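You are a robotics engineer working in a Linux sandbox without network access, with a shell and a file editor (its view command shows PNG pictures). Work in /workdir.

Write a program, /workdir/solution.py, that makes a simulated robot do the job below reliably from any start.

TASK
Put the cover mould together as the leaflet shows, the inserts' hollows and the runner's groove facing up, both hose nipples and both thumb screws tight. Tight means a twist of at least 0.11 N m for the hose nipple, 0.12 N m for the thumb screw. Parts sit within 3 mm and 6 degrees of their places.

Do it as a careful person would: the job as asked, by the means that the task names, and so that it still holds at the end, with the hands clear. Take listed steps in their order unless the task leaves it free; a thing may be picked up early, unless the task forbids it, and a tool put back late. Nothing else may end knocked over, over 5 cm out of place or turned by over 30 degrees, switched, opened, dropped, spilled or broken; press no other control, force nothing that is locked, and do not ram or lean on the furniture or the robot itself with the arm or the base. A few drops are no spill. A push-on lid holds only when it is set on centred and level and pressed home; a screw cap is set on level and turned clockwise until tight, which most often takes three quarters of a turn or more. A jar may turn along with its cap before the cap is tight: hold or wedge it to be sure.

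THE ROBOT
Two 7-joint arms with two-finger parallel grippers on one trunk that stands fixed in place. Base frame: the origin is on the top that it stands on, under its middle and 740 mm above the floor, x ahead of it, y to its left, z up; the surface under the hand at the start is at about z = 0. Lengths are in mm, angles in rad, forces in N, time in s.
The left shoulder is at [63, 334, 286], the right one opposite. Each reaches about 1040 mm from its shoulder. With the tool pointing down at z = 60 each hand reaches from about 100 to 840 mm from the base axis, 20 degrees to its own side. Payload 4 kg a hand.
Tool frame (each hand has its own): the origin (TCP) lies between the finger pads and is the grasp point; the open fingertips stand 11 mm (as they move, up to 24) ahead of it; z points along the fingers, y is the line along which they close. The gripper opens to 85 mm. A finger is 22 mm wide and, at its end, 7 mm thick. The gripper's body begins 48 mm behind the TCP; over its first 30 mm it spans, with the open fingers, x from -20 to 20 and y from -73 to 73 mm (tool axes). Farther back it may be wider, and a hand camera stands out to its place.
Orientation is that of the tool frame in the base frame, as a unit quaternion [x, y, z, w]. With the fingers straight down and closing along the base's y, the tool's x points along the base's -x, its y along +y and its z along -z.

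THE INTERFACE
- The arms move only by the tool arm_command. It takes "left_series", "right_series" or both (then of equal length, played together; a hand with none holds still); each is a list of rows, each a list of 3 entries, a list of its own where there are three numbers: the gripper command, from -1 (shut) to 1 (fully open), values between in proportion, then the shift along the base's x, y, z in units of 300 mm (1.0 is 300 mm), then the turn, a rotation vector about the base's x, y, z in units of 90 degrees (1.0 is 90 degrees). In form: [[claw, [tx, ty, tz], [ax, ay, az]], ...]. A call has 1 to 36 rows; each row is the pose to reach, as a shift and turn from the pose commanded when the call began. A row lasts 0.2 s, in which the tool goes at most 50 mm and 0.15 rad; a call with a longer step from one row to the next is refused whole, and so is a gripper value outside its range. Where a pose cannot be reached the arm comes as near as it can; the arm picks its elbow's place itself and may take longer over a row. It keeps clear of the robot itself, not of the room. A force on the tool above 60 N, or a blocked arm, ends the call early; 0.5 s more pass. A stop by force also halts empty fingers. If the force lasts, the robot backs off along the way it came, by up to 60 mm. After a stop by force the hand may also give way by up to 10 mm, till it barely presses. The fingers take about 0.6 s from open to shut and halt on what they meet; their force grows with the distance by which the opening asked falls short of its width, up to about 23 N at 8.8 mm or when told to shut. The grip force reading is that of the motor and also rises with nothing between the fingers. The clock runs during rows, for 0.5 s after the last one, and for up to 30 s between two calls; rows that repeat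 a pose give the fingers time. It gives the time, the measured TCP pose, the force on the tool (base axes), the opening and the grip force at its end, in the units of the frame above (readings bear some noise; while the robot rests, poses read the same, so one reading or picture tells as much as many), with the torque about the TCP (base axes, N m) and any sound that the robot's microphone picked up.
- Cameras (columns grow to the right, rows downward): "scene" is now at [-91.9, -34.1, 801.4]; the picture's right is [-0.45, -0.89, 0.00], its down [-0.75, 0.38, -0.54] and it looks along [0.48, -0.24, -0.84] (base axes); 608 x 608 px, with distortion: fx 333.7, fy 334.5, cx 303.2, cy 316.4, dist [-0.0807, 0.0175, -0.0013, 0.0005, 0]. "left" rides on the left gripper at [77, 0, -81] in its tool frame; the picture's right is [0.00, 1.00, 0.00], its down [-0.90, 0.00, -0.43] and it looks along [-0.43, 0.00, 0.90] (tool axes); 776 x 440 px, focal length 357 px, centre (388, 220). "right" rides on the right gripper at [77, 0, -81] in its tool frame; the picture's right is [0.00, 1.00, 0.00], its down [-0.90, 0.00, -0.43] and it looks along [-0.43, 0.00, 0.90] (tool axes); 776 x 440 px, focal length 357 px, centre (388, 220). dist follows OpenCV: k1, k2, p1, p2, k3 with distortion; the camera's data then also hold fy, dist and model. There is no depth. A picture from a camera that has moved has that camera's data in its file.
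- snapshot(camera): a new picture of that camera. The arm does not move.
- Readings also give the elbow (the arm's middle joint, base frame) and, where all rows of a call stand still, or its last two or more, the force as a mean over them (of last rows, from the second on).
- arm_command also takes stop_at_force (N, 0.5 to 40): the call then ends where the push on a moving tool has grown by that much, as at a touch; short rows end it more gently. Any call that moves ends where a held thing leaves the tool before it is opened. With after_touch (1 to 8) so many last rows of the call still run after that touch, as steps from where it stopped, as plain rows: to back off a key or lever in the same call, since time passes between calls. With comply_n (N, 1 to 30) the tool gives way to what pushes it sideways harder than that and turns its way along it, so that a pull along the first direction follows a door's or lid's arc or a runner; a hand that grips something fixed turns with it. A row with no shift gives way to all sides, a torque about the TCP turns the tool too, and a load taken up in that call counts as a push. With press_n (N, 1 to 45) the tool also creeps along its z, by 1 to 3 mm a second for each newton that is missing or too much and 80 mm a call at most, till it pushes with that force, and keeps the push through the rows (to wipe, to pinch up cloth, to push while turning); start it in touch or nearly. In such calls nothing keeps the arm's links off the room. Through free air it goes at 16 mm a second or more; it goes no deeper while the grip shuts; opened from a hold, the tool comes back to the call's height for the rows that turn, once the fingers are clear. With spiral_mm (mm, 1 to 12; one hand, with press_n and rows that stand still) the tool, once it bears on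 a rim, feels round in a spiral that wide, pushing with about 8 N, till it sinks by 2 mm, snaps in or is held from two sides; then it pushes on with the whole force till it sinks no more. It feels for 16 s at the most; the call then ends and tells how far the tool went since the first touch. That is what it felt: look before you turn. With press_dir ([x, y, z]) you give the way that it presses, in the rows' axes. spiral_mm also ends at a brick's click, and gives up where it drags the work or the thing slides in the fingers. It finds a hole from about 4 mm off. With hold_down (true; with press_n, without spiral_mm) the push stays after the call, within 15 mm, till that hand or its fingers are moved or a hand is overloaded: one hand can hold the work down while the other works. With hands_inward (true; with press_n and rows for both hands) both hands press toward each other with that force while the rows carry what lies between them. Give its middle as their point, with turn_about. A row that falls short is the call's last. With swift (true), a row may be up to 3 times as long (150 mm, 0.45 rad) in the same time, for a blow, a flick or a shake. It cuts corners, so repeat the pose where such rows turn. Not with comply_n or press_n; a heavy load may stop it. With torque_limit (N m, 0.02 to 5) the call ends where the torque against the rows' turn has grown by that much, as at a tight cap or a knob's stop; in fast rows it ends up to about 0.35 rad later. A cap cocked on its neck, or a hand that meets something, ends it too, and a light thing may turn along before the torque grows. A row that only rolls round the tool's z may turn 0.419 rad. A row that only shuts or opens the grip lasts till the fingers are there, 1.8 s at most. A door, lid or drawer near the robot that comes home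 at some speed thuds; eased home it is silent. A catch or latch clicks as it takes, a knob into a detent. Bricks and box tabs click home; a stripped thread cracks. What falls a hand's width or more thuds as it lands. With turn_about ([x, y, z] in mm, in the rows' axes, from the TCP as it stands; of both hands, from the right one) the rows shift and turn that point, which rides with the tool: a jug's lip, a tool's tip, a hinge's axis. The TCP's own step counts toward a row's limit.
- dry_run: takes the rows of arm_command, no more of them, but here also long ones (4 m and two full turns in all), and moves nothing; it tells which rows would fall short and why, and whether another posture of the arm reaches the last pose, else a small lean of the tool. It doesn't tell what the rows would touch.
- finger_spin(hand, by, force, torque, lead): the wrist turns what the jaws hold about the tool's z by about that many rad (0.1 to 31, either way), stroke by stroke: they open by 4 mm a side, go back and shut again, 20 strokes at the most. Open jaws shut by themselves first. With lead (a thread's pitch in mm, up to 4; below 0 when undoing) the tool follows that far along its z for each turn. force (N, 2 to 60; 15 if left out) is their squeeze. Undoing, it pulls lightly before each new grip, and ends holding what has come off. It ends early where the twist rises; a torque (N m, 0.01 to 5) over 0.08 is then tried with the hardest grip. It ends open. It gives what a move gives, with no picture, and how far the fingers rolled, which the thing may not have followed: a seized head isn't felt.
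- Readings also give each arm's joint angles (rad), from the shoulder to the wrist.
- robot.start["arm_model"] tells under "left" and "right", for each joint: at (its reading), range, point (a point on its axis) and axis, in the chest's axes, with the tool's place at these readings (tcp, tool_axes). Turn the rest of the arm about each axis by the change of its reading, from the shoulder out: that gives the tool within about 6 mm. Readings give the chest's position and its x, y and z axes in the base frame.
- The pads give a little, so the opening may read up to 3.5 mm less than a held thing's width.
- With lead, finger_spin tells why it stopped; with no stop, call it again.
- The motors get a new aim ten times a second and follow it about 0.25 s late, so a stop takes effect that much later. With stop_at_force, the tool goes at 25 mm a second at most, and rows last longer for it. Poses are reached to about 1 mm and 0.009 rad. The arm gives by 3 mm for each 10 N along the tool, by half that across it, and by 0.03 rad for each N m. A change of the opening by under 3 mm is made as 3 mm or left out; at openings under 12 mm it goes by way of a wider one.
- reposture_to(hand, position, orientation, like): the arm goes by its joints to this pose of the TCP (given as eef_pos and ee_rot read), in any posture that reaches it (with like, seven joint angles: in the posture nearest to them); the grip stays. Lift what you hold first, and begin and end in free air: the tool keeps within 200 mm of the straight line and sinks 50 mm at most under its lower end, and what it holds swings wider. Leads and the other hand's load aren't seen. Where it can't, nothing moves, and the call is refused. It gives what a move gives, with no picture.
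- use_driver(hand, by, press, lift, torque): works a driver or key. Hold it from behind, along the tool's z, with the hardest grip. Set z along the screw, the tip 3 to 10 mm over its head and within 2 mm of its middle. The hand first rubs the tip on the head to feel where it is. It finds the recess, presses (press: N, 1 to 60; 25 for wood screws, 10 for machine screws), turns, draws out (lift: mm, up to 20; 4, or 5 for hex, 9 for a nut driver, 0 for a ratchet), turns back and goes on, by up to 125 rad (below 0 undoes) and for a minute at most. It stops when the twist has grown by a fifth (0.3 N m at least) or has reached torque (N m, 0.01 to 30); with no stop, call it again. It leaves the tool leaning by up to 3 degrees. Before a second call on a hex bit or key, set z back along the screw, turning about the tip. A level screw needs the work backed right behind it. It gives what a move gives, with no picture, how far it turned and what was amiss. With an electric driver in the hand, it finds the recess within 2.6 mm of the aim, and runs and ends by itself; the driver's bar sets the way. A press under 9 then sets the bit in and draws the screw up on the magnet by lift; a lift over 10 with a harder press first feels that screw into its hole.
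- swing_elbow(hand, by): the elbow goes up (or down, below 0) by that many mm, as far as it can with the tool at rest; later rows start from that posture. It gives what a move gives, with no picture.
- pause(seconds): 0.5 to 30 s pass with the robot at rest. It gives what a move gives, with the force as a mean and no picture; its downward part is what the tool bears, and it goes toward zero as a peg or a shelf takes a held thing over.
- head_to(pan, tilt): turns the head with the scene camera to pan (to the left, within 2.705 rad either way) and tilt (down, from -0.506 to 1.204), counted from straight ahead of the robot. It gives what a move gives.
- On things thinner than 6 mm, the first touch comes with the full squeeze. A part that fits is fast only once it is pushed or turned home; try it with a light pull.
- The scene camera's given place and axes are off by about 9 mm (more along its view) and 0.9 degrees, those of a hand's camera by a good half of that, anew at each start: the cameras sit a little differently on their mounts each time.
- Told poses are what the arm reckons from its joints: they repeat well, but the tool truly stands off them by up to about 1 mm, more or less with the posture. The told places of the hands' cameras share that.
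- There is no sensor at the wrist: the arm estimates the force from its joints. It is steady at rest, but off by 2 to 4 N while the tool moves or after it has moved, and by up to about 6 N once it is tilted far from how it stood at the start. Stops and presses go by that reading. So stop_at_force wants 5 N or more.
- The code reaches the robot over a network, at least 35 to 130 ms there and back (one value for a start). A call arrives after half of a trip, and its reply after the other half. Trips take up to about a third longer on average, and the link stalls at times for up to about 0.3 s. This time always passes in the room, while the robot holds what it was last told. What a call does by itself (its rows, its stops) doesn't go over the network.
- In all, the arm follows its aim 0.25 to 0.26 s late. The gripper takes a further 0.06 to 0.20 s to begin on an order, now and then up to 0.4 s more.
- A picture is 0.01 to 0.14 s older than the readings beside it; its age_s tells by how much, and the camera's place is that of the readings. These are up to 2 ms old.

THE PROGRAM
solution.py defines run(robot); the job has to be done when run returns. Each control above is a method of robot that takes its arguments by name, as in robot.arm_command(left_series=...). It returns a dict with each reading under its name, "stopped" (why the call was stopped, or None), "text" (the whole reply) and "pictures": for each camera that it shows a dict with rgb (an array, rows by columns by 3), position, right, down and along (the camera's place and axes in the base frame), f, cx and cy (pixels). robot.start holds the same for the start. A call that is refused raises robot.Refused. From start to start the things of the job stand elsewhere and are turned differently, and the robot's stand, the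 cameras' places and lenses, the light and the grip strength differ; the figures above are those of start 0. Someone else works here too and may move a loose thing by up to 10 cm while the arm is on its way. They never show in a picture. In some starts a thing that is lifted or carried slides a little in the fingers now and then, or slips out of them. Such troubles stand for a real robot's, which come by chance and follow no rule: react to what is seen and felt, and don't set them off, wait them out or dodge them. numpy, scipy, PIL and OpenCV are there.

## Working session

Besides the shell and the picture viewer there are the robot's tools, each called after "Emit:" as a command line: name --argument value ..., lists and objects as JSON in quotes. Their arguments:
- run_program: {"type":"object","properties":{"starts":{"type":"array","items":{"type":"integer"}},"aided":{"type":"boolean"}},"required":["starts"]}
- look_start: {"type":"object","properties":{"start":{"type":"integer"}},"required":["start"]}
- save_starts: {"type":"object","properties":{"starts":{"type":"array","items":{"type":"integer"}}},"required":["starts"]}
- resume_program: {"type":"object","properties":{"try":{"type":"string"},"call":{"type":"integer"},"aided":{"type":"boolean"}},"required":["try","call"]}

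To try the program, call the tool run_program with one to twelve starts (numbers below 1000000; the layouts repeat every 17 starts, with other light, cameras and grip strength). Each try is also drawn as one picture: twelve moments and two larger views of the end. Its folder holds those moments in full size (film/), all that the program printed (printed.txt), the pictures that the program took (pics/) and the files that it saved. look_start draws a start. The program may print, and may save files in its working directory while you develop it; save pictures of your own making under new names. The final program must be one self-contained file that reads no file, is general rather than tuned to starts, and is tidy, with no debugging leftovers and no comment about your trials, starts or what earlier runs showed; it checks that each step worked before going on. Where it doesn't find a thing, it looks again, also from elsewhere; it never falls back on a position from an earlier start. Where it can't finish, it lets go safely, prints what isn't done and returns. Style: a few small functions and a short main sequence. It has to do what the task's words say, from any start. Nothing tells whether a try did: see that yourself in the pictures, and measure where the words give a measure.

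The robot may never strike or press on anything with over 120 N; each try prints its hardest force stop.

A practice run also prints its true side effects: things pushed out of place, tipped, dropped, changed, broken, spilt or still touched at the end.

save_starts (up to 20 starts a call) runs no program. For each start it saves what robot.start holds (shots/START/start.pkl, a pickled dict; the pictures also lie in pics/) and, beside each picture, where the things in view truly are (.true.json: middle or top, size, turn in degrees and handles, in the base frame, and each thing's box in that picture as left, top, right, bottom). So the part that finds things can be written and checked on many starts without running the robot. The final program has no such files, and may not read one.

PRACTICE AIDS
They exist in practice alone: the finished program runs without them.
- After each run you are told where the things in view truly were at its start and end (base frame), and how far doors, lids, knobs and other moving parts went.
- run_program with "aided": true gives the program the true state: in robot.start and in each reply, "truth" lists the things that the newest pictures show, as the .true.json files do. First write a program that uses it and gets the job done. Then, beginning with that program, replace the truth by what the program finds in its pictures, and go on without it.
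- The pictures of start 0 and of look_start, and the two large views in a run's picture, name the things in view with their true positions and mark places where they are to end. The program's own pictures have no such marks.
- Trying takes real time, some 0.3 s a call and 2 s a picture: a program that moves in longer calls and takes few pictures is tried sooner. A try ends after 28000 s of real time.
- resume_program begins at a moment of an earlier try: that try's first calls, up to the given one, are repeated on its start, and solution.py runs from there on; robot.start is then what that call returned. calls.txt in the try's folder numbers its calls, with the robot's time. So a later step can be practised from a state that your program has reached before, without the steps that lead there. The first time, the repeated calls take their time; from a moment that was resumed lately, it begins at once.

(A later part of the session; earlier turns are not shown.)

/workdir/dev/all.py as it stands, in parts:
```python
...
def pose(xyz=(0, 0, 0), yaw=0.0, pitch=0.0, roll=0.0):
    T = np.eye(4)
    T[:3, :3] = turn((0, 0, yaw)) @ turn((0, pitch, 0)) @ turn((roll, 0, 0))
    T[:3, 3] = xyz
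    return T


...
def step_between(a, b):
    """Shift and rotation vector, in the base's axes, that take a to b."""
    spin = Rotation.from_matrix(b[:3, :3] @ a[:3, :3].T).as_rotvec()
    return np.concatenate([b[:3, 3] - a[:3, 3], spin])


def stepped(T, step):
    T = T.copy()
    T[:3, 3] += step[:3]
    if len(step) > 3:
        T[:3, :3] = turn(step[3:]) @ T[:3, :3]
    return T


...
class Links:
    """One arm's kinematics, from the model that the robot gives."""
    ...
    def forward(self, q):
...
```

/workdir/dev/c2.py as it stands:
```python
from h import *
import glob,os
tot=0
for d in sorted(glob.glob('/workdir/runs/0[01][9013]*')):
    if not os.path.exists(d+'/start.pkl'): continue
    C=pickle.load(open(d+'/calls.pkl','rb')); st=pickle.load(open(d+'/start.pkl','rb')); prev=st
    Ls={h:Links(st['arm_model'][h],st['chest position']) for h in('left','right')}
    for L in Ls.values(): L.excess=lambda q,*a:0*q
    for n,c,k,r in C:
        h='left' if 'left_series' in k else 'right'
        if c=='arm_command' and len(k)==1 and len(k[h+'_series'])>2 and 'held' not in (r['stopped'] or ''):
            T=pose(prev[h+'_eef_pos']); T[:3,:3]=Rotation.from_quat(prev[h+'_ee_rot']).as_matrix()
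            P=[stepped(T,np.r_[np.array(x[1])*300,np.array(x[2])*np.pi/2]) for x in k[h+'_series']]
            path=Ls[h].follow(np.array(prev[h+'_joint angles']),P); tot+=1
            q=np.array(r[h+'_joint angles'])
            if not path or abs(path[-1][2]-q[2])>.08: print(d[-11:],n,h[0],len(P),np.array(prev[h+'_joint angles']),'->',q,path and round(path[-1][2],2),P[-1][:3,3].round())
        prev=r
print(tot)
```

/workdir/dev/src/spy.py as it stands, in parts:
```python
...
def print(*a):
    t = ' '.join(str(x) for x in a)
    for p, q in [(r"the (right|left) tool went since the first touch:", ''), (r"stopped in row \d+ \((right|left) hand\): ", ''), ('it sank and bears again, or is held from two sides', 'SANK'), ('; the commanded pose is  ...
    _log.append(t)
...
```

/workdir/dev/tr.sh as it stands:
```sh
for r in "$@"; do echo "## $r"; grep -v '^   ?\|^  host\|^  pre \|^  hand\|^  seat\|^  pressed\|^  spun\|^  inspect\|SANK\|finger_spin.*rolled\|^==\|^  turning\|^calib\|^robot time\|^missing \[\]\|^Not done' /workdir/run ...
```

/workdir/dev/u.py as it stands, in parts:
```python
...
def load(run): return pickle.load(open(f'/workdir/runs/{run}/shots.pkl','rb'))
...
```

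```bash
cd /workdir/dev; OMP_NUM_THREADS=1 python c2.py | grep -v start31 | cut -c1-170 | head -40; N=60 W=170 sh tr.sh 013_start31
```

```text
013_start26 194 r 5 [ 0.79  0.33 -0.02  2.09 -1.01  0.47  1.63] -> [ 0.71  0.6  -0.12  2.19 -1.84  0.35  2.56] -0.29 [300.  93.  84.]
013_start26 426 r 11 [ 1.05  0.37  0.22  1.98 -0.1   0.81 -0.82] -> [ 1.95  0.4   0.75  2.31  0.36  0.42 -1.58] 0.53 [250. -42. 129.]
013_start26 440 l 17 [-0.32  0.56  0.04  1.89  0.18  1.24  0.25] -> [-1.72  0.12 -0.38  2.43 -0.58  0.76  2.19] -0.08 [225. 497. 164.]
013_start26 443 l 17 [-1.72  0.13 -0.38  2.43 -0.58  0.76  2.19] -> [-0.41  0.1   0.19  2.24 -0.02  0.8  -0.17] -0.43 [286. 480. 175.]
013_start26 467 l 36 [ 0.76  0.27 -0.09  1.9  -0.43  1.16  2.12] -> [ 1.59 -0.01 -0.27  2.24  0.21  1.31 -2.73] -0.17 [ 83. 193. 234.]
013_start26 484 l 17 [ 0.34  0.1  -0.32  2.46 -0.74  0.28  1.22] -> [ 1.14  0.35  0.35  1.91 -0.14  0.9  -0.73] 0.16 [308.  30. 175.]
013_start26 568 r 11 [ 1.15  0.34  0.3   1.84 -0.12  0.97  0.78] -> [-0.13  0.37 -0.38  2.29 -0.65  0.5   1.93] 0.14 [ 346. -148.  126.]
013_start26 575 r 12 [ 0.89  0.33  0.24  2.08 -0.12  0.75 -0.18] -> [ 2.15  0.2   1.06  2.42  0.49  0.47 -1.54] 0.52 [ 267. -106.  164.]
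013_start26 577 r 17 [ 2.15  0.2   1.06  2.42  0.49  0.47 -1.54] -> [ 0.75  0.28  0.05  2.   -0.02  0.86  0.48] 0.45 [329. -98. 175.]
013_start26 596 r 17 [ 1.16  0.07  0.21  2.48  0.8   0.3  -1.29] -> [ 0.42  0.37 -0.38  1.9   0.17  0.9   0.69] -0.18 [352. -80. 175.]
013_start26 602 r 17 [ 1.43  0.24  0.03  2.15  0.63  0.78 -1.87] -> [ 0.53  0.39 -0.52  1.82  0.23  0.98  0.04] -0.27 [303. -13. 195.]
013_start26 606 r 13 [ 0.9   0.31  0.02  1.87 -0.01  0.95 -2.06] -> [-0.09  0.48 -0.45  2.14 -0.56  0.69 -1.08] -0.18 [ 349. -118.  126.]
013_start26 634 r 17 [ 1.25  0.28  0.07  2.19  0.61  0.78 -2.04] -> [ 0.26  0.36 -0.5   1.94  0.22  0.89 -0.09] -0.24 [ 356. -107.  175.]
013_start26 652 r 15 [ 1.23  0.57  0.5   1.7  -0.32  0.95  0.95] -> [ 1.08  0.43  0.07  2.3  -1.3  -0.07  1.09] 0.17 [311.  23. 100.]
013_start26 662 r 17 [ 1.64  0.41  0.34  2.25  0.67  0.48 -1.93] -> [ 0.54  0.43 -0.47  2.02  0.28  0.75  0.  ] -0.35 [289. -46. 131.]
013_start26 686 r 17 [ 1.29  0.29  0.1   2.16  0.59  0.79 -2.04] -> [ 0.24  0.38 -0.57  1.93  0.26  0.9  -0.16] -0.23 [353. -94. 175.]
013_start26 710 r 17 [ 1.24  0.16  0.09  2.37  0.78  0.56 -1.81] -> [ 0.26  0.38 -0.54  1.93  0.24  0.9   0.25] -0.22 [351. -93. 175.]
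013_start26 776 r 12 [ 1.15  0.31  0.3   1.82 -0.11  1.02  0.77] -> [ 0.42  0.52 -0.38  2.16 -0.61  0.41  1.78] -0.13 [272.  12. 100.]
013_start26 795 r 17 [ 1.22  0.3   0.01  2.17  0.64  0.8  -2.08] -> [ 0.33  0.36 -0.45  1.93  0.2   0.9  -0.09] -0.32 [354. -96. 175.]
013_start26 875 r 12 [ 1.1   0.57  0.27  1.76 -0.2   0.84  0.44] -> [-0.01  0.44 -0.65  2.35 -0.51  0.22  1.49] -0.43 [299. -68. 114.]
013_start26 886 r 17 [ 1.29  0.28  0.01  2.42  1.16  0.36 -1.98] -> [ 0.21  0.57 -0.95  1.97  0.6   0.91  0.09] -0.61 [299. -42. 141.]
013_start26 950 r 10 [ 0.82  0.5   0.35  2.29 -1.47  0.9   2.57] -> [ 1.11  0.36  0.59  2.13 -0.9   0.86  2.06] 0.46 [278.  -1. 163.]
013_start27 519 l 17 [ 0.37  0.2  -0.25  2.22 -0.61  0.55  1.46] -> [ 1.18  0.41  0.3   1.74 -0.14  1.01 -0.43] 0.17 [307. -24. 195.]
013_start27 543 l 15 [ 0.58  0.52 -0.12  2.29  1.45 -0.63 -0.38] -> [ 1.09  0.27 -0.34  2.23  0.9   0.44 -1.4 ] -0.16 [212. -52. 163.]
013_start27 615 l 17 [ 0.36  0.2  -0.26  2.22 -0.61  0.55  1.46] -> [ 1.16  0.41  0.29  1.74 -0.14  1.02 -0.43] 0.16 [306. -24. 195.]
013_start28 318 r 20 [ 1.39  0.54  0.41  1.84 -0.29  0.82 -1.63] -> [-0.24  0.24 -0.12  2.39  0.05  0.52  0.86] 0.09 [ 309. -363.  113.]
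013_start28 541 r 17 [ 1.25  0.24  0.01  2.48  1.2   0.34 -1.98] -> [ 0.1   0.54 -1.01  2.03  0.6   0.89  0.12] -0.56 [299. -70. 145.]
013_start28 554 r 11 [ 0.91  0.36  0.05  1.98 -0.03  0.8   0.89] -> [ 0.01  0.33 -0.51  2.37 -0.71  0.36  1.76] -0.28 [299. -91. 131.]
013_start28 580 r 17 [ 1.28  0.24  0.03  2.47  1.19  0.35 -1.98] -> [ 0.11  0.54 -1.    2.02  0.58  0.9   0.14] -0.53 [299. -69. 147.]
013_start28 599 r 11 [ 1.19  0.35  0.36  1.84 -0.14  0.98  0.8 ] -> [ 0.64  0.34 -0.21  2.32 -0.99  0.27  1.68] -0.08 [254.   8. 126.]
013_start28 624 r 11 [ 0.84  0.36 -0.05  1.98  0.02  0.8   0.85] -> [-0.03  0.35 -0.56  2.37 -0.67  0.33  1.72] -0.41 [299. -91. 129.]
013_start28 700 r 11 [ 0.92  0.43 -0.02  1.87  0.    0.84 -0.54] -> [ 1.79  0.33  0.62  2.37  0.57  0.24 -1.37] 0.47 [255. -18. 131.]
013_start28 703 r 17 [ 1.79  0.33  0.62  2.37  0.57  0.24 -1.37] -> [ 0.68  0.41 -0.3   1.94  0.16  0.81  0.51] -0.2 [300. -26. 147.]
013_start29 117 r 27 [ 1.02  0.03  0.59  2.24 -0.02  0.88  0.38] -> [ 0.96  0.01  0.56  2.27 -0.    0.87 -1.97] 0.65 [ 287. -231.  195.]
013_start29 235 r 15 [ 0.66  0.    0.25  2.27 -0.    0.87 -2.37] -> [ 1.13  0.17  0.04  2.03  0.35  1.24 -2.42] -0.05 [ 262. -162.  234.]
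013_start29 269 r 19 [ 1.22  0.8   0.01  1.07 -0.01  1.26 -0.42] -> [ 1.7  -0.04  0.4   2.49  0.62  0.85 -2.14] 0.48 [ 233. -201.  184.]
013_start29 301 r 36 [-0.23  0.39 -0.03  2.01 -0.25  1.13  2.71] -> [ 0.61  0.06  0.47  2.31 -0.07  0.84 -1.78] 0.56 [ 287. -282.  173.]
013_start29 350 r 14 [0.31 0.04 0.06 2.31 0.   0.79 0.53] -> [-0.46  0.14 -0.35  2.4  -0.59  0.75  2.16] 0.14 [ 287. -232.  164.]
013_start29 403 r 14 [ 0.32  0.04  0.07  2.31 -0.01  0.79  0.54] -> [-0.46  0.14 -0.34  2.41 -0.59  0.74  2.16] 0.15 [ 287. -231.  163.]
013_start33 230 l 17 [ 0.58  0.27 -0.26  2.22 -0.65  0.56  1.68] -> [ 1.53  0.42  0.42  1.81 -0.21  0.95 -0.24] 0.23 [200. -65. 175.]
## 013_start31
  examined hose nipple [-0.07 -0.24 0.78 0.12 0.12 0 ] 0.9 []
  examined hose nipple [0 0.07 0.94 0.12 0.14 0 ] 0.96 [([300.0, -99.0, 43.0], 93.0, 0)]
   #299 reposture_to  4.2s ['stopped (right hand): the held thing left the tool']
MISS [123.43 -87.94 -15.61 0 0 0.07] [ 0.47 0.37 0.2 2.17 -0.13 0.61 -0.89]
Setback: stopped (right hand): the held thing left the tool @ [ 375.7 -229.2 108.7] 0.0 # 299
  found guide bush [ 384.27 -236.09 9. ] [0 0 1.] 0.91 [([385.0, -236.0, 9.0], 26.0, 0)]
  SLID
  examined thumb screw [ 0.48 -0.52 2.03 -0.47 0.17 0.01] 0.82 []
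Setback: the thumb screw doesn't get tight @ [ 309.1 -215.3 145.5] 85.1 # 439
  examined guide pillar [-0.27 0.58 0.73 -0.76 -1.75 -0.02] 0.87 [([253.0, -297.0, 42.0], -35.0, 3)]
  examined thumb screw [ 0.45 -0.22 1.88 0.1 0.28 0.07] 0.77 []
  examined thumb screw [ 0.54 -0.87 2.06 -1.56 -0.01 -0.05] 0.81 []
Setback: the thumb screw doesn't get tight @ [ 273.4 -252.2 145. ] 85.1 # 511
  examined guide pillar [-2.18 1.75 1.1 3.46 0.34 -0.02] 0.85 [([345.0, -298.0, 42.0], 11.0, 3)]
  examined guide bush [ 0.35 -0.85 0.85 -2.96 1.46 -0.15] 0.88 [([345.0, -299.0, 51.0], -11.0, 0)]
  examined thumb screw [ 0.09 -1.12 2.15 -1.52 1.44 0.01] 0.76 []
  examined thumb screw [ 0.41 -0.02 2.15 0.25 0.07 -0.08] 0.8 []
  examined thumb screw [ 0.76 0.03 1.44 0.59 -0.58 -0.23] 0.85 []
  examined thumb screw [ 0.75 -0.32 1.5 -0.03 0.06 0.12] 0.78 []
Setback: the thumb screw doesn't get tight @ [ 317.8 -222. 145.1] 85.1 # 607
  examined guide pillar [-0.38 -2.11 0.84 -0.98 -0.78 0.02] 0.9 [([345.0, -298.0, 42.0], 15.0, 2)]
  examined guide bush [ 0.33 -0.16 0.51 -1.28 1.46 0.13] 0.89 [([347.0, -142.0, 51.0], 79.0, 0)]
  examined thumb screw [ 1. -0.97 1.95 -1.35 -0.3 -0.04] 0.82 []
Setback: the thumb screw doesn't get tight @ [ 323.4 -250.4 146.1] 85.1 # 675
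  examined thumb screw [ 1.09 -0.22 2.25 0.22 -0.25 0 ] 0.73 []
  examined thumb screw [ 0.27 -0.44 1.59 -0.16 0.31 0 ] 0.79 []
  examined thumb screw [ 0.11 -0.48 2.02 -0.63 1.26 0 ] 0.79 []
Setback: the thumb screw doesn't get tight @ [ 287.7 -265.5 145.6] 85.1 # 754
  examined thumb screw [ 0.52 -0.4 1.93 -0.2 0.24 -0.1 ] 0.83 []
  examined thumb screw [ 0.53 -0.19 1.28 0 -0.25 0.1 ] 0.82 []
  examined thumb screw [ 1.23 0.01 1.9 0.19 -0.07 0 ] 0.83 []
Setback: the thumb screw doesn't get tight @ [ 326.4 -199. 147.1] 85.1 # 876
  examined thumb screw [ 1.07 -1.07 1.93 -2.11 0.22 -0.01] 0.77 []
Setback: the thumb screw doesn't get tight @ [ 326.3 -199.1 147.4] 84.8 # 930
  examined guide pillar [-0.58 1.64 0.73 1.99 -1.87 -0.01] 0.94 [([253.0, -298.0, 42.0], -56.0, 2)]
  examined thumb screw [ 0.82 -1.07 1.4 -1.94 0.9 -0.02] 0.78 []
Setback: the thumb screw doesn't get tight @ [ 326.3 -199.1 147.1] 85.1 # 993
  examined thumb screw [ 1.34 0.24 1.82 0.46 -0.43 0 ] 0.8 []
Setback: the thumb screw doesn't get tight @ [ 308.2 -173.7 145.3] 84.8 # 1045
  examined guide pillar [ 0.49 0.52 1.06 0.62 -2.79 -0.04] 0.88 [([253.0, -298.0, 42.0], -56.0, 3)]
  examined thumb screw [ 1.18 -0.2 1.7 -0.42 0.14 -0.01] 0.83 []
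  examined thumb screw [1.16 0.18 1.27 0.33 0.23 0.1 ] 0.81 []
  examined thumb screw [ 1.35 0.49 1.85 1.02 -0.13 0.01] 0.77 []
Setback: the thumb screw doesn't get tight @ [ 308.2 -175.2 145.6] 84.8 # 1125
  examined guide bush [-0.04 0.02 0.51 0.58 2.12 0.01] 0.8 [([252.0, -297.0, 51.0], 69.0, 0)]
  examined thumb screw [ 2.09 0.05 1.55 0.07 -1.56 -0.15] 0.81 []
  examined thumb screw [ 1.39 -0.34 2.05 -0.48 -0.29 0.26] 0.79 []
  examined thumb screw [ 0.96 -0.31 1.74 -0.38 0.49 0.31] 0.84 []
  examined thumb screw [ 1.22 0.16 1.47 0.69 -0.01 0 ] 0.84 []
Setback: the thumb screw doesn't get tight @ [ 288.9 -223.3 147.2] 85.1 # 1213
  examined guide pillar [ 0.31 0.56 1.04 -0.25 -2.85 -0.03] 0.89 [([253.0, -297.0, 42.0], -56.0, 3)]
  examined thumb screw [ 1.27 0.06 1.87 0.28 -0.2 0 ] 0.81 []
  examined thumb screw [1. 0.07 2.38 0.05 0.19 0 ] 0.79 []
  examined thumb screw [ 1.33 -0.53 1.66 -0.88 -0.41 -0.01] 0.83 []
Setback: the thumb screw doesn't get tight @ [ 325.5 -198.6 147.1] 85.1 # 1294
  examined guide pillar [-0.37 0.85 0.78 -0.01 -2.28 -0.01] 0.9 [([253.0, -297.0, 42.0], -56.0, 3)]
  examined thumb screw [ 1.87 0.06 1.11 0.03 -1.28 0.14] 0.86 []
```

```bash
cd /workdir/dev; cat > c3.py <<'E'
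from h import *
import glob,os
D=[]
for d in sorted(glob.glob('/workdir/runs/0[01][9013]*')):
    if not os.path.exists(d+'/start.pkl'): continue
    C=pickle.load(open(d+'/calls.pkl','rb')); st=pickle.load(open(d+'/start.pkl','rb')); prev=st
    Ls={h:Links(st['arm_model'][h],st['chest position']) for h in('left','right')}
    for n,c,k,r in C:
        h='left' if 'left_series' in k else 'right'
        if c=='arm_command' and len(k)==1 and len(k[h+'_series'])>2 and not r['stopped']:
            T=pose(prev[h+'_eef_pos']); T[:3,:3]=Rotation.from_quat(prev[h+'_ee_rot']).as_matrix()
            P=[stepped(T,np.r_[np.array(x[1])*300,np.array(x[2])*np.pi/2]) for x in k[h+'_series']]
            a,b=np.array(prev[h+'_joint angles']),np.array(r[h+'_joint angles'])
            if abs(a-b).max()>.3 and abs(a[6])<2.9: D.append((Ls[h],a,b,P))
        prev=r
def follow(L,q,P,W,lam=0):
    for g in P:
        for _ in range(2):
            T,p,ax=L.forward(q); J=np.r_[np.cross(ax,T[:3,3]-p).T,ax.T]; e=step_between(T,g)
            q=q+W*(J.T@np.linalg.solve((J*W)@J.T,e))
    return q
E=np.array([(follow(L,a,P,np.ones(7))-b)[2] for L,a,b,P in D]); print(len(D),(abs(E)>.08).sum())
EL=np.array([norm(L.forward(follow(L,a,P,np.ones(7)))[1][3]-L.forward(b)[1][3]) for L,a,b,P in D])
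tr=np.array([abs(a-b)[:6].max() for L,a,b,P in D]); q4=np.array([max(a[3],b[3]) for L,a,b,P in D]); sp=np.array([abs(a-b)[:6].max()/len(P) for L,a,b,P in D])
for name,x,bins in(('travel',tr,[0,.4,.6,.8,1,1.3,3]),('q4',q4,[0,1.8,2,2.1,2.2,2.3,2.4,3]),('speed',sp,[0,.02,.04,.06,.08,.1,1])):
    print(name,[(lo,int(m.sum()),round(EL[m].max()),round(np.percentile(EL[m],90))) for lo,hi in zip(bins,bins[1:]) for m in[(x>=lo)&(x<hi)] if m.any()])
rng=np.random.default_rng(0); big=np.flatnonzero(abs(E)>.08); sel=[D[i] for i in [*rng.choice(big,30,replace=False),*rng.choice(np.flatnonzero(abs(E)<=.08),30,replace=False)]]
from scipy.optimize import least_squares
f=lambda x:np.array([(follow(L,a,P,np.exp(np.r_[0,x]))-b)[2] for L,a,b,P in sel])
r=least_squares(f,np.zeros(6),diff_step=None,max_nfev=12); print(np.exp(r.x),f(np.zeros(6)).std(),r.fun.std())
E
OMP_NUM_THREADS=1 python c3.py
```

```text
1160 81
travel [(0, 277, 7, 3), (0.4, 313, 16, 4), (0.6, 293, 45, 4), (0.8, 137, 39, 17), (1, 95, 83, 46), (1.3, 45, 108, 74)]
q4 [(0, 221, 19, 4), (1.8, 196, 8, 4), (2, 73, 6, 3), (2.1, 104, 40, 5), (2.2, 204, 61, 4), (2.3, 233, 108, 15), (2.4, 129, 91, 51)]
speed [(0, 240, 8, 3), (0.02, 542, 12, 4), (0.04, 253, 38, 5), (0.06, 83, 83, 37), (0.08, 30, 80, 73), (0.1, 12, 108, 88)]
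[3.12 0.37 0.35 0.21 2.52 0.4 ] 0.29520400971941557 0.19147904692649287
```

```bash
cd /workdir/dev; grep -n 'finger_spin\|spun\|turning\|== thumb\|== hose' /workdir/runs/013_start31/log.txt | head -70 | cut -c1-170; python - <<'E'
import pickle,numpy as np
C=pickle.load(open('/workdir/runs/013_start31/calls.pkl','rb'))
for n,c,k,r in C:
    if 574<=n<=583: print(n,c,r['right_joint angles'],r['right_elbow'],r['right_eef_pos'],r['stopped'])
E
```

```text
64:== hose nipple right [ 158.85 -387.1 20. ] 1.0 lean 0.60 w 22.2 # 108
73:  turning left lean 0.00
76:   #148 finger_spin  62.6s ['fingers rolled: 16.808', 'strokes: 6']
77:  spun [ 0.48 -0.45 -2.68 2.05] [-0.41 2.58]
80:  turning left lean 0.00
82:   #156 finger_spin  24.2s ['fingers rolled: 2.304', 'strokes: 4', 'stopped: TWIST']
83:  spun [ 0.02 -0.13 -0.78 -1.37] [-0.14 -0.24]
88:== hose nipple left [ 154.7 -318.94 20. ] 1.0 lean 0.20 w 22.2 # 166
97:  turning left lean 0.00
99:   #182 finger_spin  62.6s ['fingers rolled: 16.808', 'strokes: 6']
100:  spun [ 0.62 -0.52 -2.08 2.04] [-0.93 2.33]
103:  turning left lean 0.00
105:   #190 finger_spin  24.1s ['fingers rolled: 2.042', 'strokes: 4', 'stopped: TWIST']
106:  spun [ 1.05 -0.06 0.22 -0.31] [ 0.01 -0.86]
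220:== thumb screw right [ 394.31 -313.93 15. ] 1.0 lean 0.00 w 18.2 # 387
229:  turning right lean 0.00
231:   #403 finger_spin  63.1s ['fingers rolled: 16.808', 'strokes: 6']
232:  spun [-0.33 -0.22 -1.98 2.04] [ 1.08 -2.29]
237:  turning right lean 0.00
239:   #411 finger_spin  72.6s ['fingers rolled: 15.83', 'strokes: 7']
240:  spun [-0.07 -1.26 -1.28 3.02] [ 0.7 -1.59]
243:  turning right lean 0.00
245:   #418 finger_spin  67.9s ['fingers rolled: 14.835', 'strokes: 5']
246:  spun [ 0.65 -0.66 4.72 0.88] [ 1.54 -3.07]
250:  turning right lean 0.00
252:   #426 finger_spin  32.5s ['fingers rolled: 5.533', 'strokes: 4', 'stopped: it turns too hard, or the strokes slip, at about 0.18 N m']
253:  spun [ 0.53 0.72 1.42 -2.72] [ 0.96 -0.89]
281:  turning right lean 0.00
283:   #467 finger_spin  39.4s ['fingers rolled: 5.986', 'strokes: 4', 'stopped: TWIST']
284:  spun [ 0.9 -0.36 1.62 2.75] [ 0.94 -1.72]
289:  turning right lean 0.00
291:   #486 finger_spin  68.2s ['fingers rolled: 10.559', 'strokes: 7', 'stopped: it turns too hard, or the strokes slip, at about 0.19 N m']
292:  spun [-0.76 -0.42 3.12 -1.66] [ 0.43 -0.2 ]
295:  turning right lean 0.00
297:   #493 finger_spin  64.1s ['fingers rolled: 11.711', 'strokes: 6']
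298:  spun [ 0.64 -0.93 3.02 0.88] [ 1.55 -3.06]
302:  turning right lean 0.00
304:   #501 finger_spin  62.6s ['fingers rolled: 9.687', 'strokes: 7', 'stopped: it turns too hard, or the strokes slip, at about 0.15 N m']
305:  spun [ 0.45 -0.11 2.72 -0.6 ] [0.25 0.73]
335:  turning right lean 0.00
337:   #545 finger_spin  35.9s ['fingers rolled: 6.72', 'strokes: 4', 'stopped: TWIST']
338:  spun [ 0.64 -0.26 1.92 2.49] [ 1.08 -1.86]
343:  turning right lean 0.00
345:   #564 finger_spin  45.7s ['fingers rolled: 6.72', 'strokes: 5', 'stopped: TWIST']
346:  spun [ 0.05 -0.28 1.02 -0.63] [0.1 0.6]
351:  turning right lean 0.00
353:   #578 finger_spin  69.8s ['fingers rolled: 14.835', 'strokes: 5']
354:  spun [ 0.22 -0.02 3.72 0.89] [ 1.55 -3.05]
358:  turning right lean 0.00
360:   #586 finger_spin  48.7s ['fingers rolled: 8.674', 'strokes: 5', 'stopped: TWIST']
361:  spun [ 0.71 -0.02 4.02 -2.72] [ 0.92 -0.95]
393:  turning right lean 0.00
395:   #638 finger_spin  64.0s ['fingers rolled: 11.816', 'strokes: 6', 'stopped: it turns too hard, or the strokes slip, at about 0.17 N m']
396:  spun [ 0.39 -0.14 3.12 -2.71] [ 0.7 -1.09]
399:  turning right lean 0.00
401:   #645 finger_spin  33.1s ['fingers rolled: 5.533', 'strokes: 4', 'stopped: it turns too hard, or the strokes slip, at about 0.19 N m']
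402:  spun [ 0.62 0.1 1.92 -2.72] [ 0.93 -0.92]
405:  turning right lean 0.00
407:   #652 finger_spin  69.5s ['fingers rolled: 14.835', 'strokes: 5']
408:  spun [ 0.58 -0.23 5.02 0.88] [ 1.59 -3.06]
412:  turning right lean 0.00
414:   #660 finger_spin  60.9s ['fingers rolled: 9.128', 'strokes: 7', 'stopped: it turns too hard, or the strokes slip, at about 0.16 N m']
415:  spun [0.9 0.23 4.22 2.75] [ 1.13 -1.61]
441:  turning right lean 0.00
443:   #697 finger_spin  33.6s ['fingers rolled: 5.411', 'strokes: 4', 'stopped: it turns too hard, or the strokes slip, at about 0.16 N m']
444:  spun [-0.19 0.51 1.22 -2.73] [ 0.7 -1.08]
447:  turning right lean 0.00
449:   #704 finger_spin  34.8s ['fingers rolled: 5.986', 'strokes: 4', 'stopped: TWIST']
450:  spun [ 0.17 0.35 2.32 -3.04] [ 1.04 -1.16]
455:  turning right lean 0.00
575 arm_command [0.003, 0.161, -0.387, 2.314, 0.089, 0.679, 1.079] [125.1, -335.9, 701.9] [299.5, -240.1, 148.1] None
577 arm_command [0.072, 0.29, -0.337, 2.395, 0.197, 0.482, 0.965] [178.1, -327.0, 689.9] [297.5, -240.3, 102.2] None
578 finger_spin [1.384, 0.698, 1.55, 2.426, -0.918, 0.946, -3.049] [122.0, -62.0, 604.0] [298.3, -240.5, 106.1] None
579 arm_command [1.384, 0.698, 1.55, 2.426, -0.918, 0.946, -3.049] [122.0, -62.0, 604.0] [298.3, -240.5, 106.1] None
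580 arm_command [1.503, 0.766, 1.847, 2.347, -0.805, 1.192, -3.054] [94.0, -35.0, 584.9] [297.9, -240.9, 154.4] None
582 arm_command [0.836, 0.236, 0.686, 2.288, -0.197, 0.944, 0.024] [134.1, -259.0, 693.8] [250.8, -264.8, 150.1] None
583 arm_command [0.682, 0.136, 0.37, 2.335, -0.08, 0.682, 1.274] [109.9, -297.1, 702.1] [299.0, -240.2, 148.6] None
```

```bash
cd /workdir/dev; cat > c4.py <<'E'
from h import *
import glob,os
for d in sorted(glob.glob('/workdir/runs/'+sys.argv[1])):
    if not os.path.exists(d+'/calls.pkl'): continue
    s=int(d.split('start')[1]); st=pickle.load(open(f'/workdir/shots/{s%17}/start.pkl','rb'))
    C=pickle.load(open(d+'/calls.pkl','rb')); prev=st
    Ls={h:Links(st['arm_model'][h],st['chest position']) for h in('left','right')}
    for n,c,k,r in C:
        if c=='finger_spin':
            h=k['hand']; L=Ls[h]; a,b=np.array(prev[h+'_joint angles']),np.array(r[h+'_joint angles'])
            Ts=[L.forward(q)[0] for q in np.linspace(a,b,40)]; roll=-sum(step_between(x,y)[5] for x,y in zip(Ts,Ts[1:]))
            print(d[-11:].replace('_start','_'),n,h[0],k['by'],'rolled',r['fingers rolled'],r['strokes'],'t%.0f'%(r['t']-prev['t']),'end %.2f'%roll,'q2 %.2f>%.2f q6 %.2f>%.2f'%(a[2],b[2],a[6],b[6]),'dz %.1f'%(r[h+'_eef_pos'][2]-prev[h+'_eef_pos'][2]),'elbow',(np.array(r[h+'_elbow'])-prev[h+'_elbow'])[:2].round(),(r['stopped'] or '')[-12:])
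        prev=r
E
OMP_NUM_THREADS=1 python c4.py '00[3-8]*' | head -24; OMP_NUM_THREADS=1 python c4.py '011*' | head -16;  OMP_NUM_THREADS=1 python c4.py '013*' | head -48
```

```text
011_10 229 l 16 rolled 16.005 6 t62 end 3.44 q2 -0.26>-0.78 q6 -1.39>1.68 dz -0.2 elbow [86. 37.] 
011_10 236 l 16 rolled 2.827 3 t18 end 3.13 q2 0.05>-0.73 q6 -1.14>1.41 dz 0.4 elbow [129.  58.] ue asked for
011_10 261 r 16 rolled 16.005 6 t62 end 3.43 q2 -0.54>0.40 q6 0.75>-1.94 dz -2.7 elbow [-152.   83.] 
011_10 268 r 16 rolled 3.107 3 t18 end 2.26 q2 -0.46>0.13 q6 0.80>-0.96 dz 0.1 elbow [-94.  50.] ue asked for
011_20 129 r 16 rolled 16.005 6 t62 end 3.43 q2 0.13>0.91 q6 1.34>-1.24 dz -3.5 elbow [120.  52.] 
011_20 136 r 16 rolled 2.496 3 t17 end 1.91 q2 0.09>0.57 q6 1.31>-0.00 dz -0.4 elbow [67. 33.] ue asked for
011_20 179 l 16 rolled 16.005 6 t62 end 3.44 q2 0.02>-0.31 q6 -2.35>0.99 dz -2.5 elbow [27.  4.] 
011_20 186 l 16 rolled 2.635 3 t17 end 1.91 q2 0.14>-0.12 q6 -2.32>-0.48 dz -0.2 elbow [24.  4.] ue asked for
011_20 404 r 16 rolled 16.005 6 t63 end 3.41 q2 -0.00>1.15 q6 1.12>-1.56 dz -1.2 elbow [107.  73.] 
011_20 412 r 16 rolled 15.691 8 t79 end 2.48 q2 0.60>1.06 q6 1.48>-0.67 dz 0.5 elbow [40. 33.] ue asked for
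011_21 165 r 16 rolled 16.005 6 t62 end 3.43 q2 0.20>0.88 q6 1.43>-1.38 dz -1.4 elbow [110.  56.] 
011_21 172 r 16 rolled 2.793 4 t26 end 2.19 q2 0.04>0.62 q6 1.23>-0.36 dz -0.4 elbow [87. 48.] ue asked for
011_21 192 r 16 rolled 16.005 6 t64 end 3.36 q2 0.04>0.89 q6 1.20>-1.40 dz 3.0 elbow [ 47. 119.] 
011_21 199 r 16 rolled 2.583 3 t16 end 1.72 q2 0.12>0.57 q6 1.31>0.07 dz 1.0 elbow [22. 56.] ue asked for
011_21 502 r 16 rolled 16.005 6 t61 end 3.42 q2 -0.38>1.00 q6 0.89>-1.52 dz -1.5 elbow [137. 106.] 
011_21 509 r 16 rolled 15.376 8 t78 end 1.49 q2 0.29>0.52 q6 1.36>0.04 dz -1.7 elbow [23. 16.] ue asked for
013_26 157 l 16.8 rolled 16.808 6 t63 end 4.23 q2 -0.28>-0.91 q6 -1.39>2.40 dz -1.2 elbow [104.  42.] 
013_26 165 l 16.8 rolled 1.641 3 t16 end 1.10 q2 0.10>-0.19 q6 -1.10>-0.23 dz -0.2 elbow [46. 23.] ue asked for
013_26 204 r 16.8 rolled 16.808 6 t63 end 4.23 q2 0.38>0.69 q6 1.50>-2.48 dz -3.6 elbow [-48.  33.] 
013_26 212 r 16.8 rolled 2.042 3 t16 end 1.11 q2 -0.36>-0.09 q6 0.89>0.01 dz 0.2 elbow [-43.  22.] ue asked for
013_26 414 r 16.8 rolled 16.808 6 t63 end 4.20 q2 -0.57>0.73 q6 0.77>-2.48 dz -2.0 elbow [-148.  127.] 
013_26 422 r 16.8 rolled 15.027 8 t78 end 2.11 q2 -0.23>0.20 q6 1.02>-0.79 dz -1.9 elbow [-46.  41.] ue asked for
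013_26 541 r 16.8 rolled 16.808 6 t62 end 4.23 q2 -0.04>0.71 q6 1.15>-2.52 dz -1.6 elbow [-89.  75.] 
013_26 549 r 16.8 rolled 16.092 7 t75 end 4.09 q2 -0.31>0.64 q6 0.96>-2.42 dz -1.1 elbow [-118.   86.] ue asked for
013_27 155 r 16.8 rolled 16.808 6 t63 end 4.21 q2 -0.44>0.72 q6 0.63>-2.20 dz -2.5 elbow [-106.  144.] 
013_27 163 r 16.8 rolled 2.077 3 t16 end 1.11 q2 -0.20>0.07 q6 0.95>0.16 dz -0.2 elbow [-26.  31.] ue asked for
013_27 195 r 16.8 rolled 16.808 6 t63 end 4.23 q2 -0.03>0.65 q6 1.16>-2.51 dz -2.7 elbow [-103.   65.] 
013_27 203 r 16.8 rolled 1.658 3 t16 end 1.14 q2 -0.39>-0.11 q6 0.86>-0.04 dz -0.1 elbow [-46.  23.] ue asked for
013_27 222 r 16.8 rolled 0.035 2 t11 end 0.04 q2 -0.53>-0.52 q6 0.75>0.72 dz 0.2 elbow [-2.  1.] ue asked for
013_28 195 l 16.8 rolled 16.808 6 t63 end 4.23 q2 -0.27>-0.91 q6 -1.38>2.40 dz -1.4 elbow [107.  40.] 
013_28 203 l 16.8 rolled 2.042 3 t16 end 1.12 q2 0.10>-0.20 q6 -1.10>-0.21 dz 0.4 elbow [49. 24.] ue asked for
013_28 221 l 16.8 rolled 0.035 2 t11 end 0.11 q2 0.02>-0.01 q6 -1.18>-1.09 dz 0.3 elbow [4. 3.] ue asked for
013_28 274 l 16.8 rolled 16.808 6 t63 end 4.17 q2 0.43>-0.92 q6 -0.68>2.07 dz -2.8 elbow [171. 160.] 
013_28 282 l 16.8 rolled 1.728 3 t15 end 1.01 q2 0.06>-0.20 q6 -1.10>-0.41 dz -0.3 elbow [27. 28.] ue asked for
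013_28 523 r 16.8 rolled 16.808 6 t63 end 4.23 q2 -0.38>0.77 q6 0.90>-2.48 dz -1.2 elbow [-125.  111.] 
013_28 531 r 16.8 rolled 15.027 7 t69 end 1.63 q2 -0.22>0.10 q6 1.01>-0.38 dz -2.0 elbow [-34.  29.] ue asked for
013_28 550 r 16.8 rolled 0.192 2 t12 end 0.31 q2 -0.01>0.05 q6 1.16>0.91 dz 0.1 elbow [-6.  5.] ue asked for
013_28 564 r 16.8 rolled 0.035 2 t11 end 0.12 q2 -0.17>-0.15 q6 1.05>0.95 dz -0.2 elbow [-2.  3.] ue asked for
013_28 620 r 16.8 rolled 0.157 2 t12 end 0.30 q2 -0.10>-0.04 q6 1.10>0.86 dz 0.0 elbow [-8.  6.] ue asked for
013_28 634 r 16.8 rolled 0.227 2 t12 end 0.30 q2 -0.20>-0.13 q6 1.02>0.77 dz 0.0 elbow [-8.  6.] ue asked for
013_28 648 r 16.8 rolled 0.035 2 t11 end 0.06 q2 -0.24>-0.23 q6 0.99>0.94 dz 1.1 elbow [-1.  1.] ue asked for
013_28 662 r 16.8 rolled 0.035 2 t11 end 0.09 q2 -0.22>-0.21 q6 1.01>0.94 dz 1.0 elbow [-1.  1.] ue asked for
013_28 688 r 16.8 rolled 16.808 6 t62 end 4.23 q2 -0.16>0.70 q6 1.06>-2.55 dz -2.2 elbow [-106.   84.] 
013_28 696 r 16.8 rolled 14.923 7 t69 end 1.73 q2 -0.32>-0.01 q6 0.95>-0.54 dz -0.7 elbow [-38.  27.] ue asked for
013_31 148 l 16.8 rolled 16.808 6 t63 end 4.23 q2 0.04>-0.41 q6 -1.56>2.58 dz -2.7 elbow [32.  9.] 
013_31 156 l 16.8 rolled 2.304 4 t24 end 1.37 q2 0.00>-0.14 q6 -1.57>-0.24 dz -0.5 elbow [9. 1.] ue asked for
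013_31 182 l 16.8 rolled 16.808 6 t63 end 4.22 q2 0.06>-0.93 q6 -1.13>2.33 dz -1.4 elbow [167.  79.] 
013_31 190 l 16.8 rolled 2.042 4 t24 end 0.31 q2 0.09>0.01 q6 -1.10>-0.86 dz 0.5 elbow [14.  8.] ue asked for
013_31 403 r 16.8 rolled 16.808 6 t63 end 4.23 q2 -0.20>1.08 q6 1.03>-2.29 dz -1.7 elbow [-41. 141.] 
013_31 411 r 16.8 rolled 15.83 7 t73 end 3.26 q2 0.34>0.70 q6 1.39>-1.59 dz -1.2 elbow [-9. 38.] 
013_31 418 r 16.8 rolled 14.835 5 t68 end 5.34 q2 0.27>1.54 q6 1.35>-3.07 dz 4.9 elbow [-34. 209.] 
013_31 426 r 16.8 rolled 5.533 4 t32 end 2.71 q2 0.37>0.96 q6 1.41>-0.89 dz 2.0 elbow [-21.  65.] out 0.18 N m
013_31 467 r 16.8 rolled 5.986 4 t39 end 3.53 q2 0.02>0.94 q6 1.18>-1.72 dz 1.3 elbow [-30.  95.] ue asked for
013_31 486 r 16.8 rolled 10.559 7 t68 end 1.66 q2 0.10>0.43 q6 1.25>-0.20 dz 2.7 elbow [-13.  26.] out 0.19 N m
013_31 493 r 16.8 rolled 11.711 6 t64 end 5.34 q2 0.23>1.55 q6 1.32>-3.06 dz 3.0 elbow [-35. 216.] 
013_31 501 r 16.8 rolled 9.687 7 t63 end 0.61 q2 0.37>0.25 q6 1.42>0.73 dz 3.0 elbow [  2. -12.] out 0.15 N m
013_31 545 r 16.8 rolled 6.72 4 t36 end 3.79 q2 0.15>1.08 q6 1.26>-1.86 dz 2.1 elbow [-29. 106.] ue asked for
013_31 564 r 16.8 rolled 6.72 5 t46 end 0.63 q2 -0.01>0.10 q6 1.17>0.60 dz 0.8 elbow [-4. 10.] ue asked for
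013_31 578 r 16.8 rolled 14.835 5 t70 end 5.22 q2 -0.34>1.55 q6 0.96>-3.05 dz 3.9 elbow [-56. 265.] 
013_31 586 r 16.8 rolled 8.674 5 t49 end 2.72 q2 0.37>0.92 q6 1.42>-0.95 dz 4.1 elbow [-19.  57.] ue asked for
013_31 638 r 16.8 rolled 11.816 6 t64 end 2.71 q2 -0.31>0.70 q6 0.99>-1.09 dz 3.3 elbow [-35.  93.] out 0.17 N m
013_31 645 r 16.8 rolled 5.533 4 t33 end 2.71 q2 0.32>0.93 q6 1.38>-0.92 dz 2.3 elbow [-20.  66.] out 0.19 N m
013_31 652 r 16.8 rolled 14.835 5 t70 end 5.36 q2 0.49>1.59 q6 1.49>-3.06 dz 5.2 elbow [-33. 205.] 
013_31 660 r 16.8 rolled 9.128 7 t61 end 3.53 q2 0.37>1.13 q6 1.41>-1.61 dz 4.5 elbow [-29.  91.] out 0.16 N mException ignored on flushing sys.stdout:
BrokenPipeError: [Errno 32] Broken pipe
```

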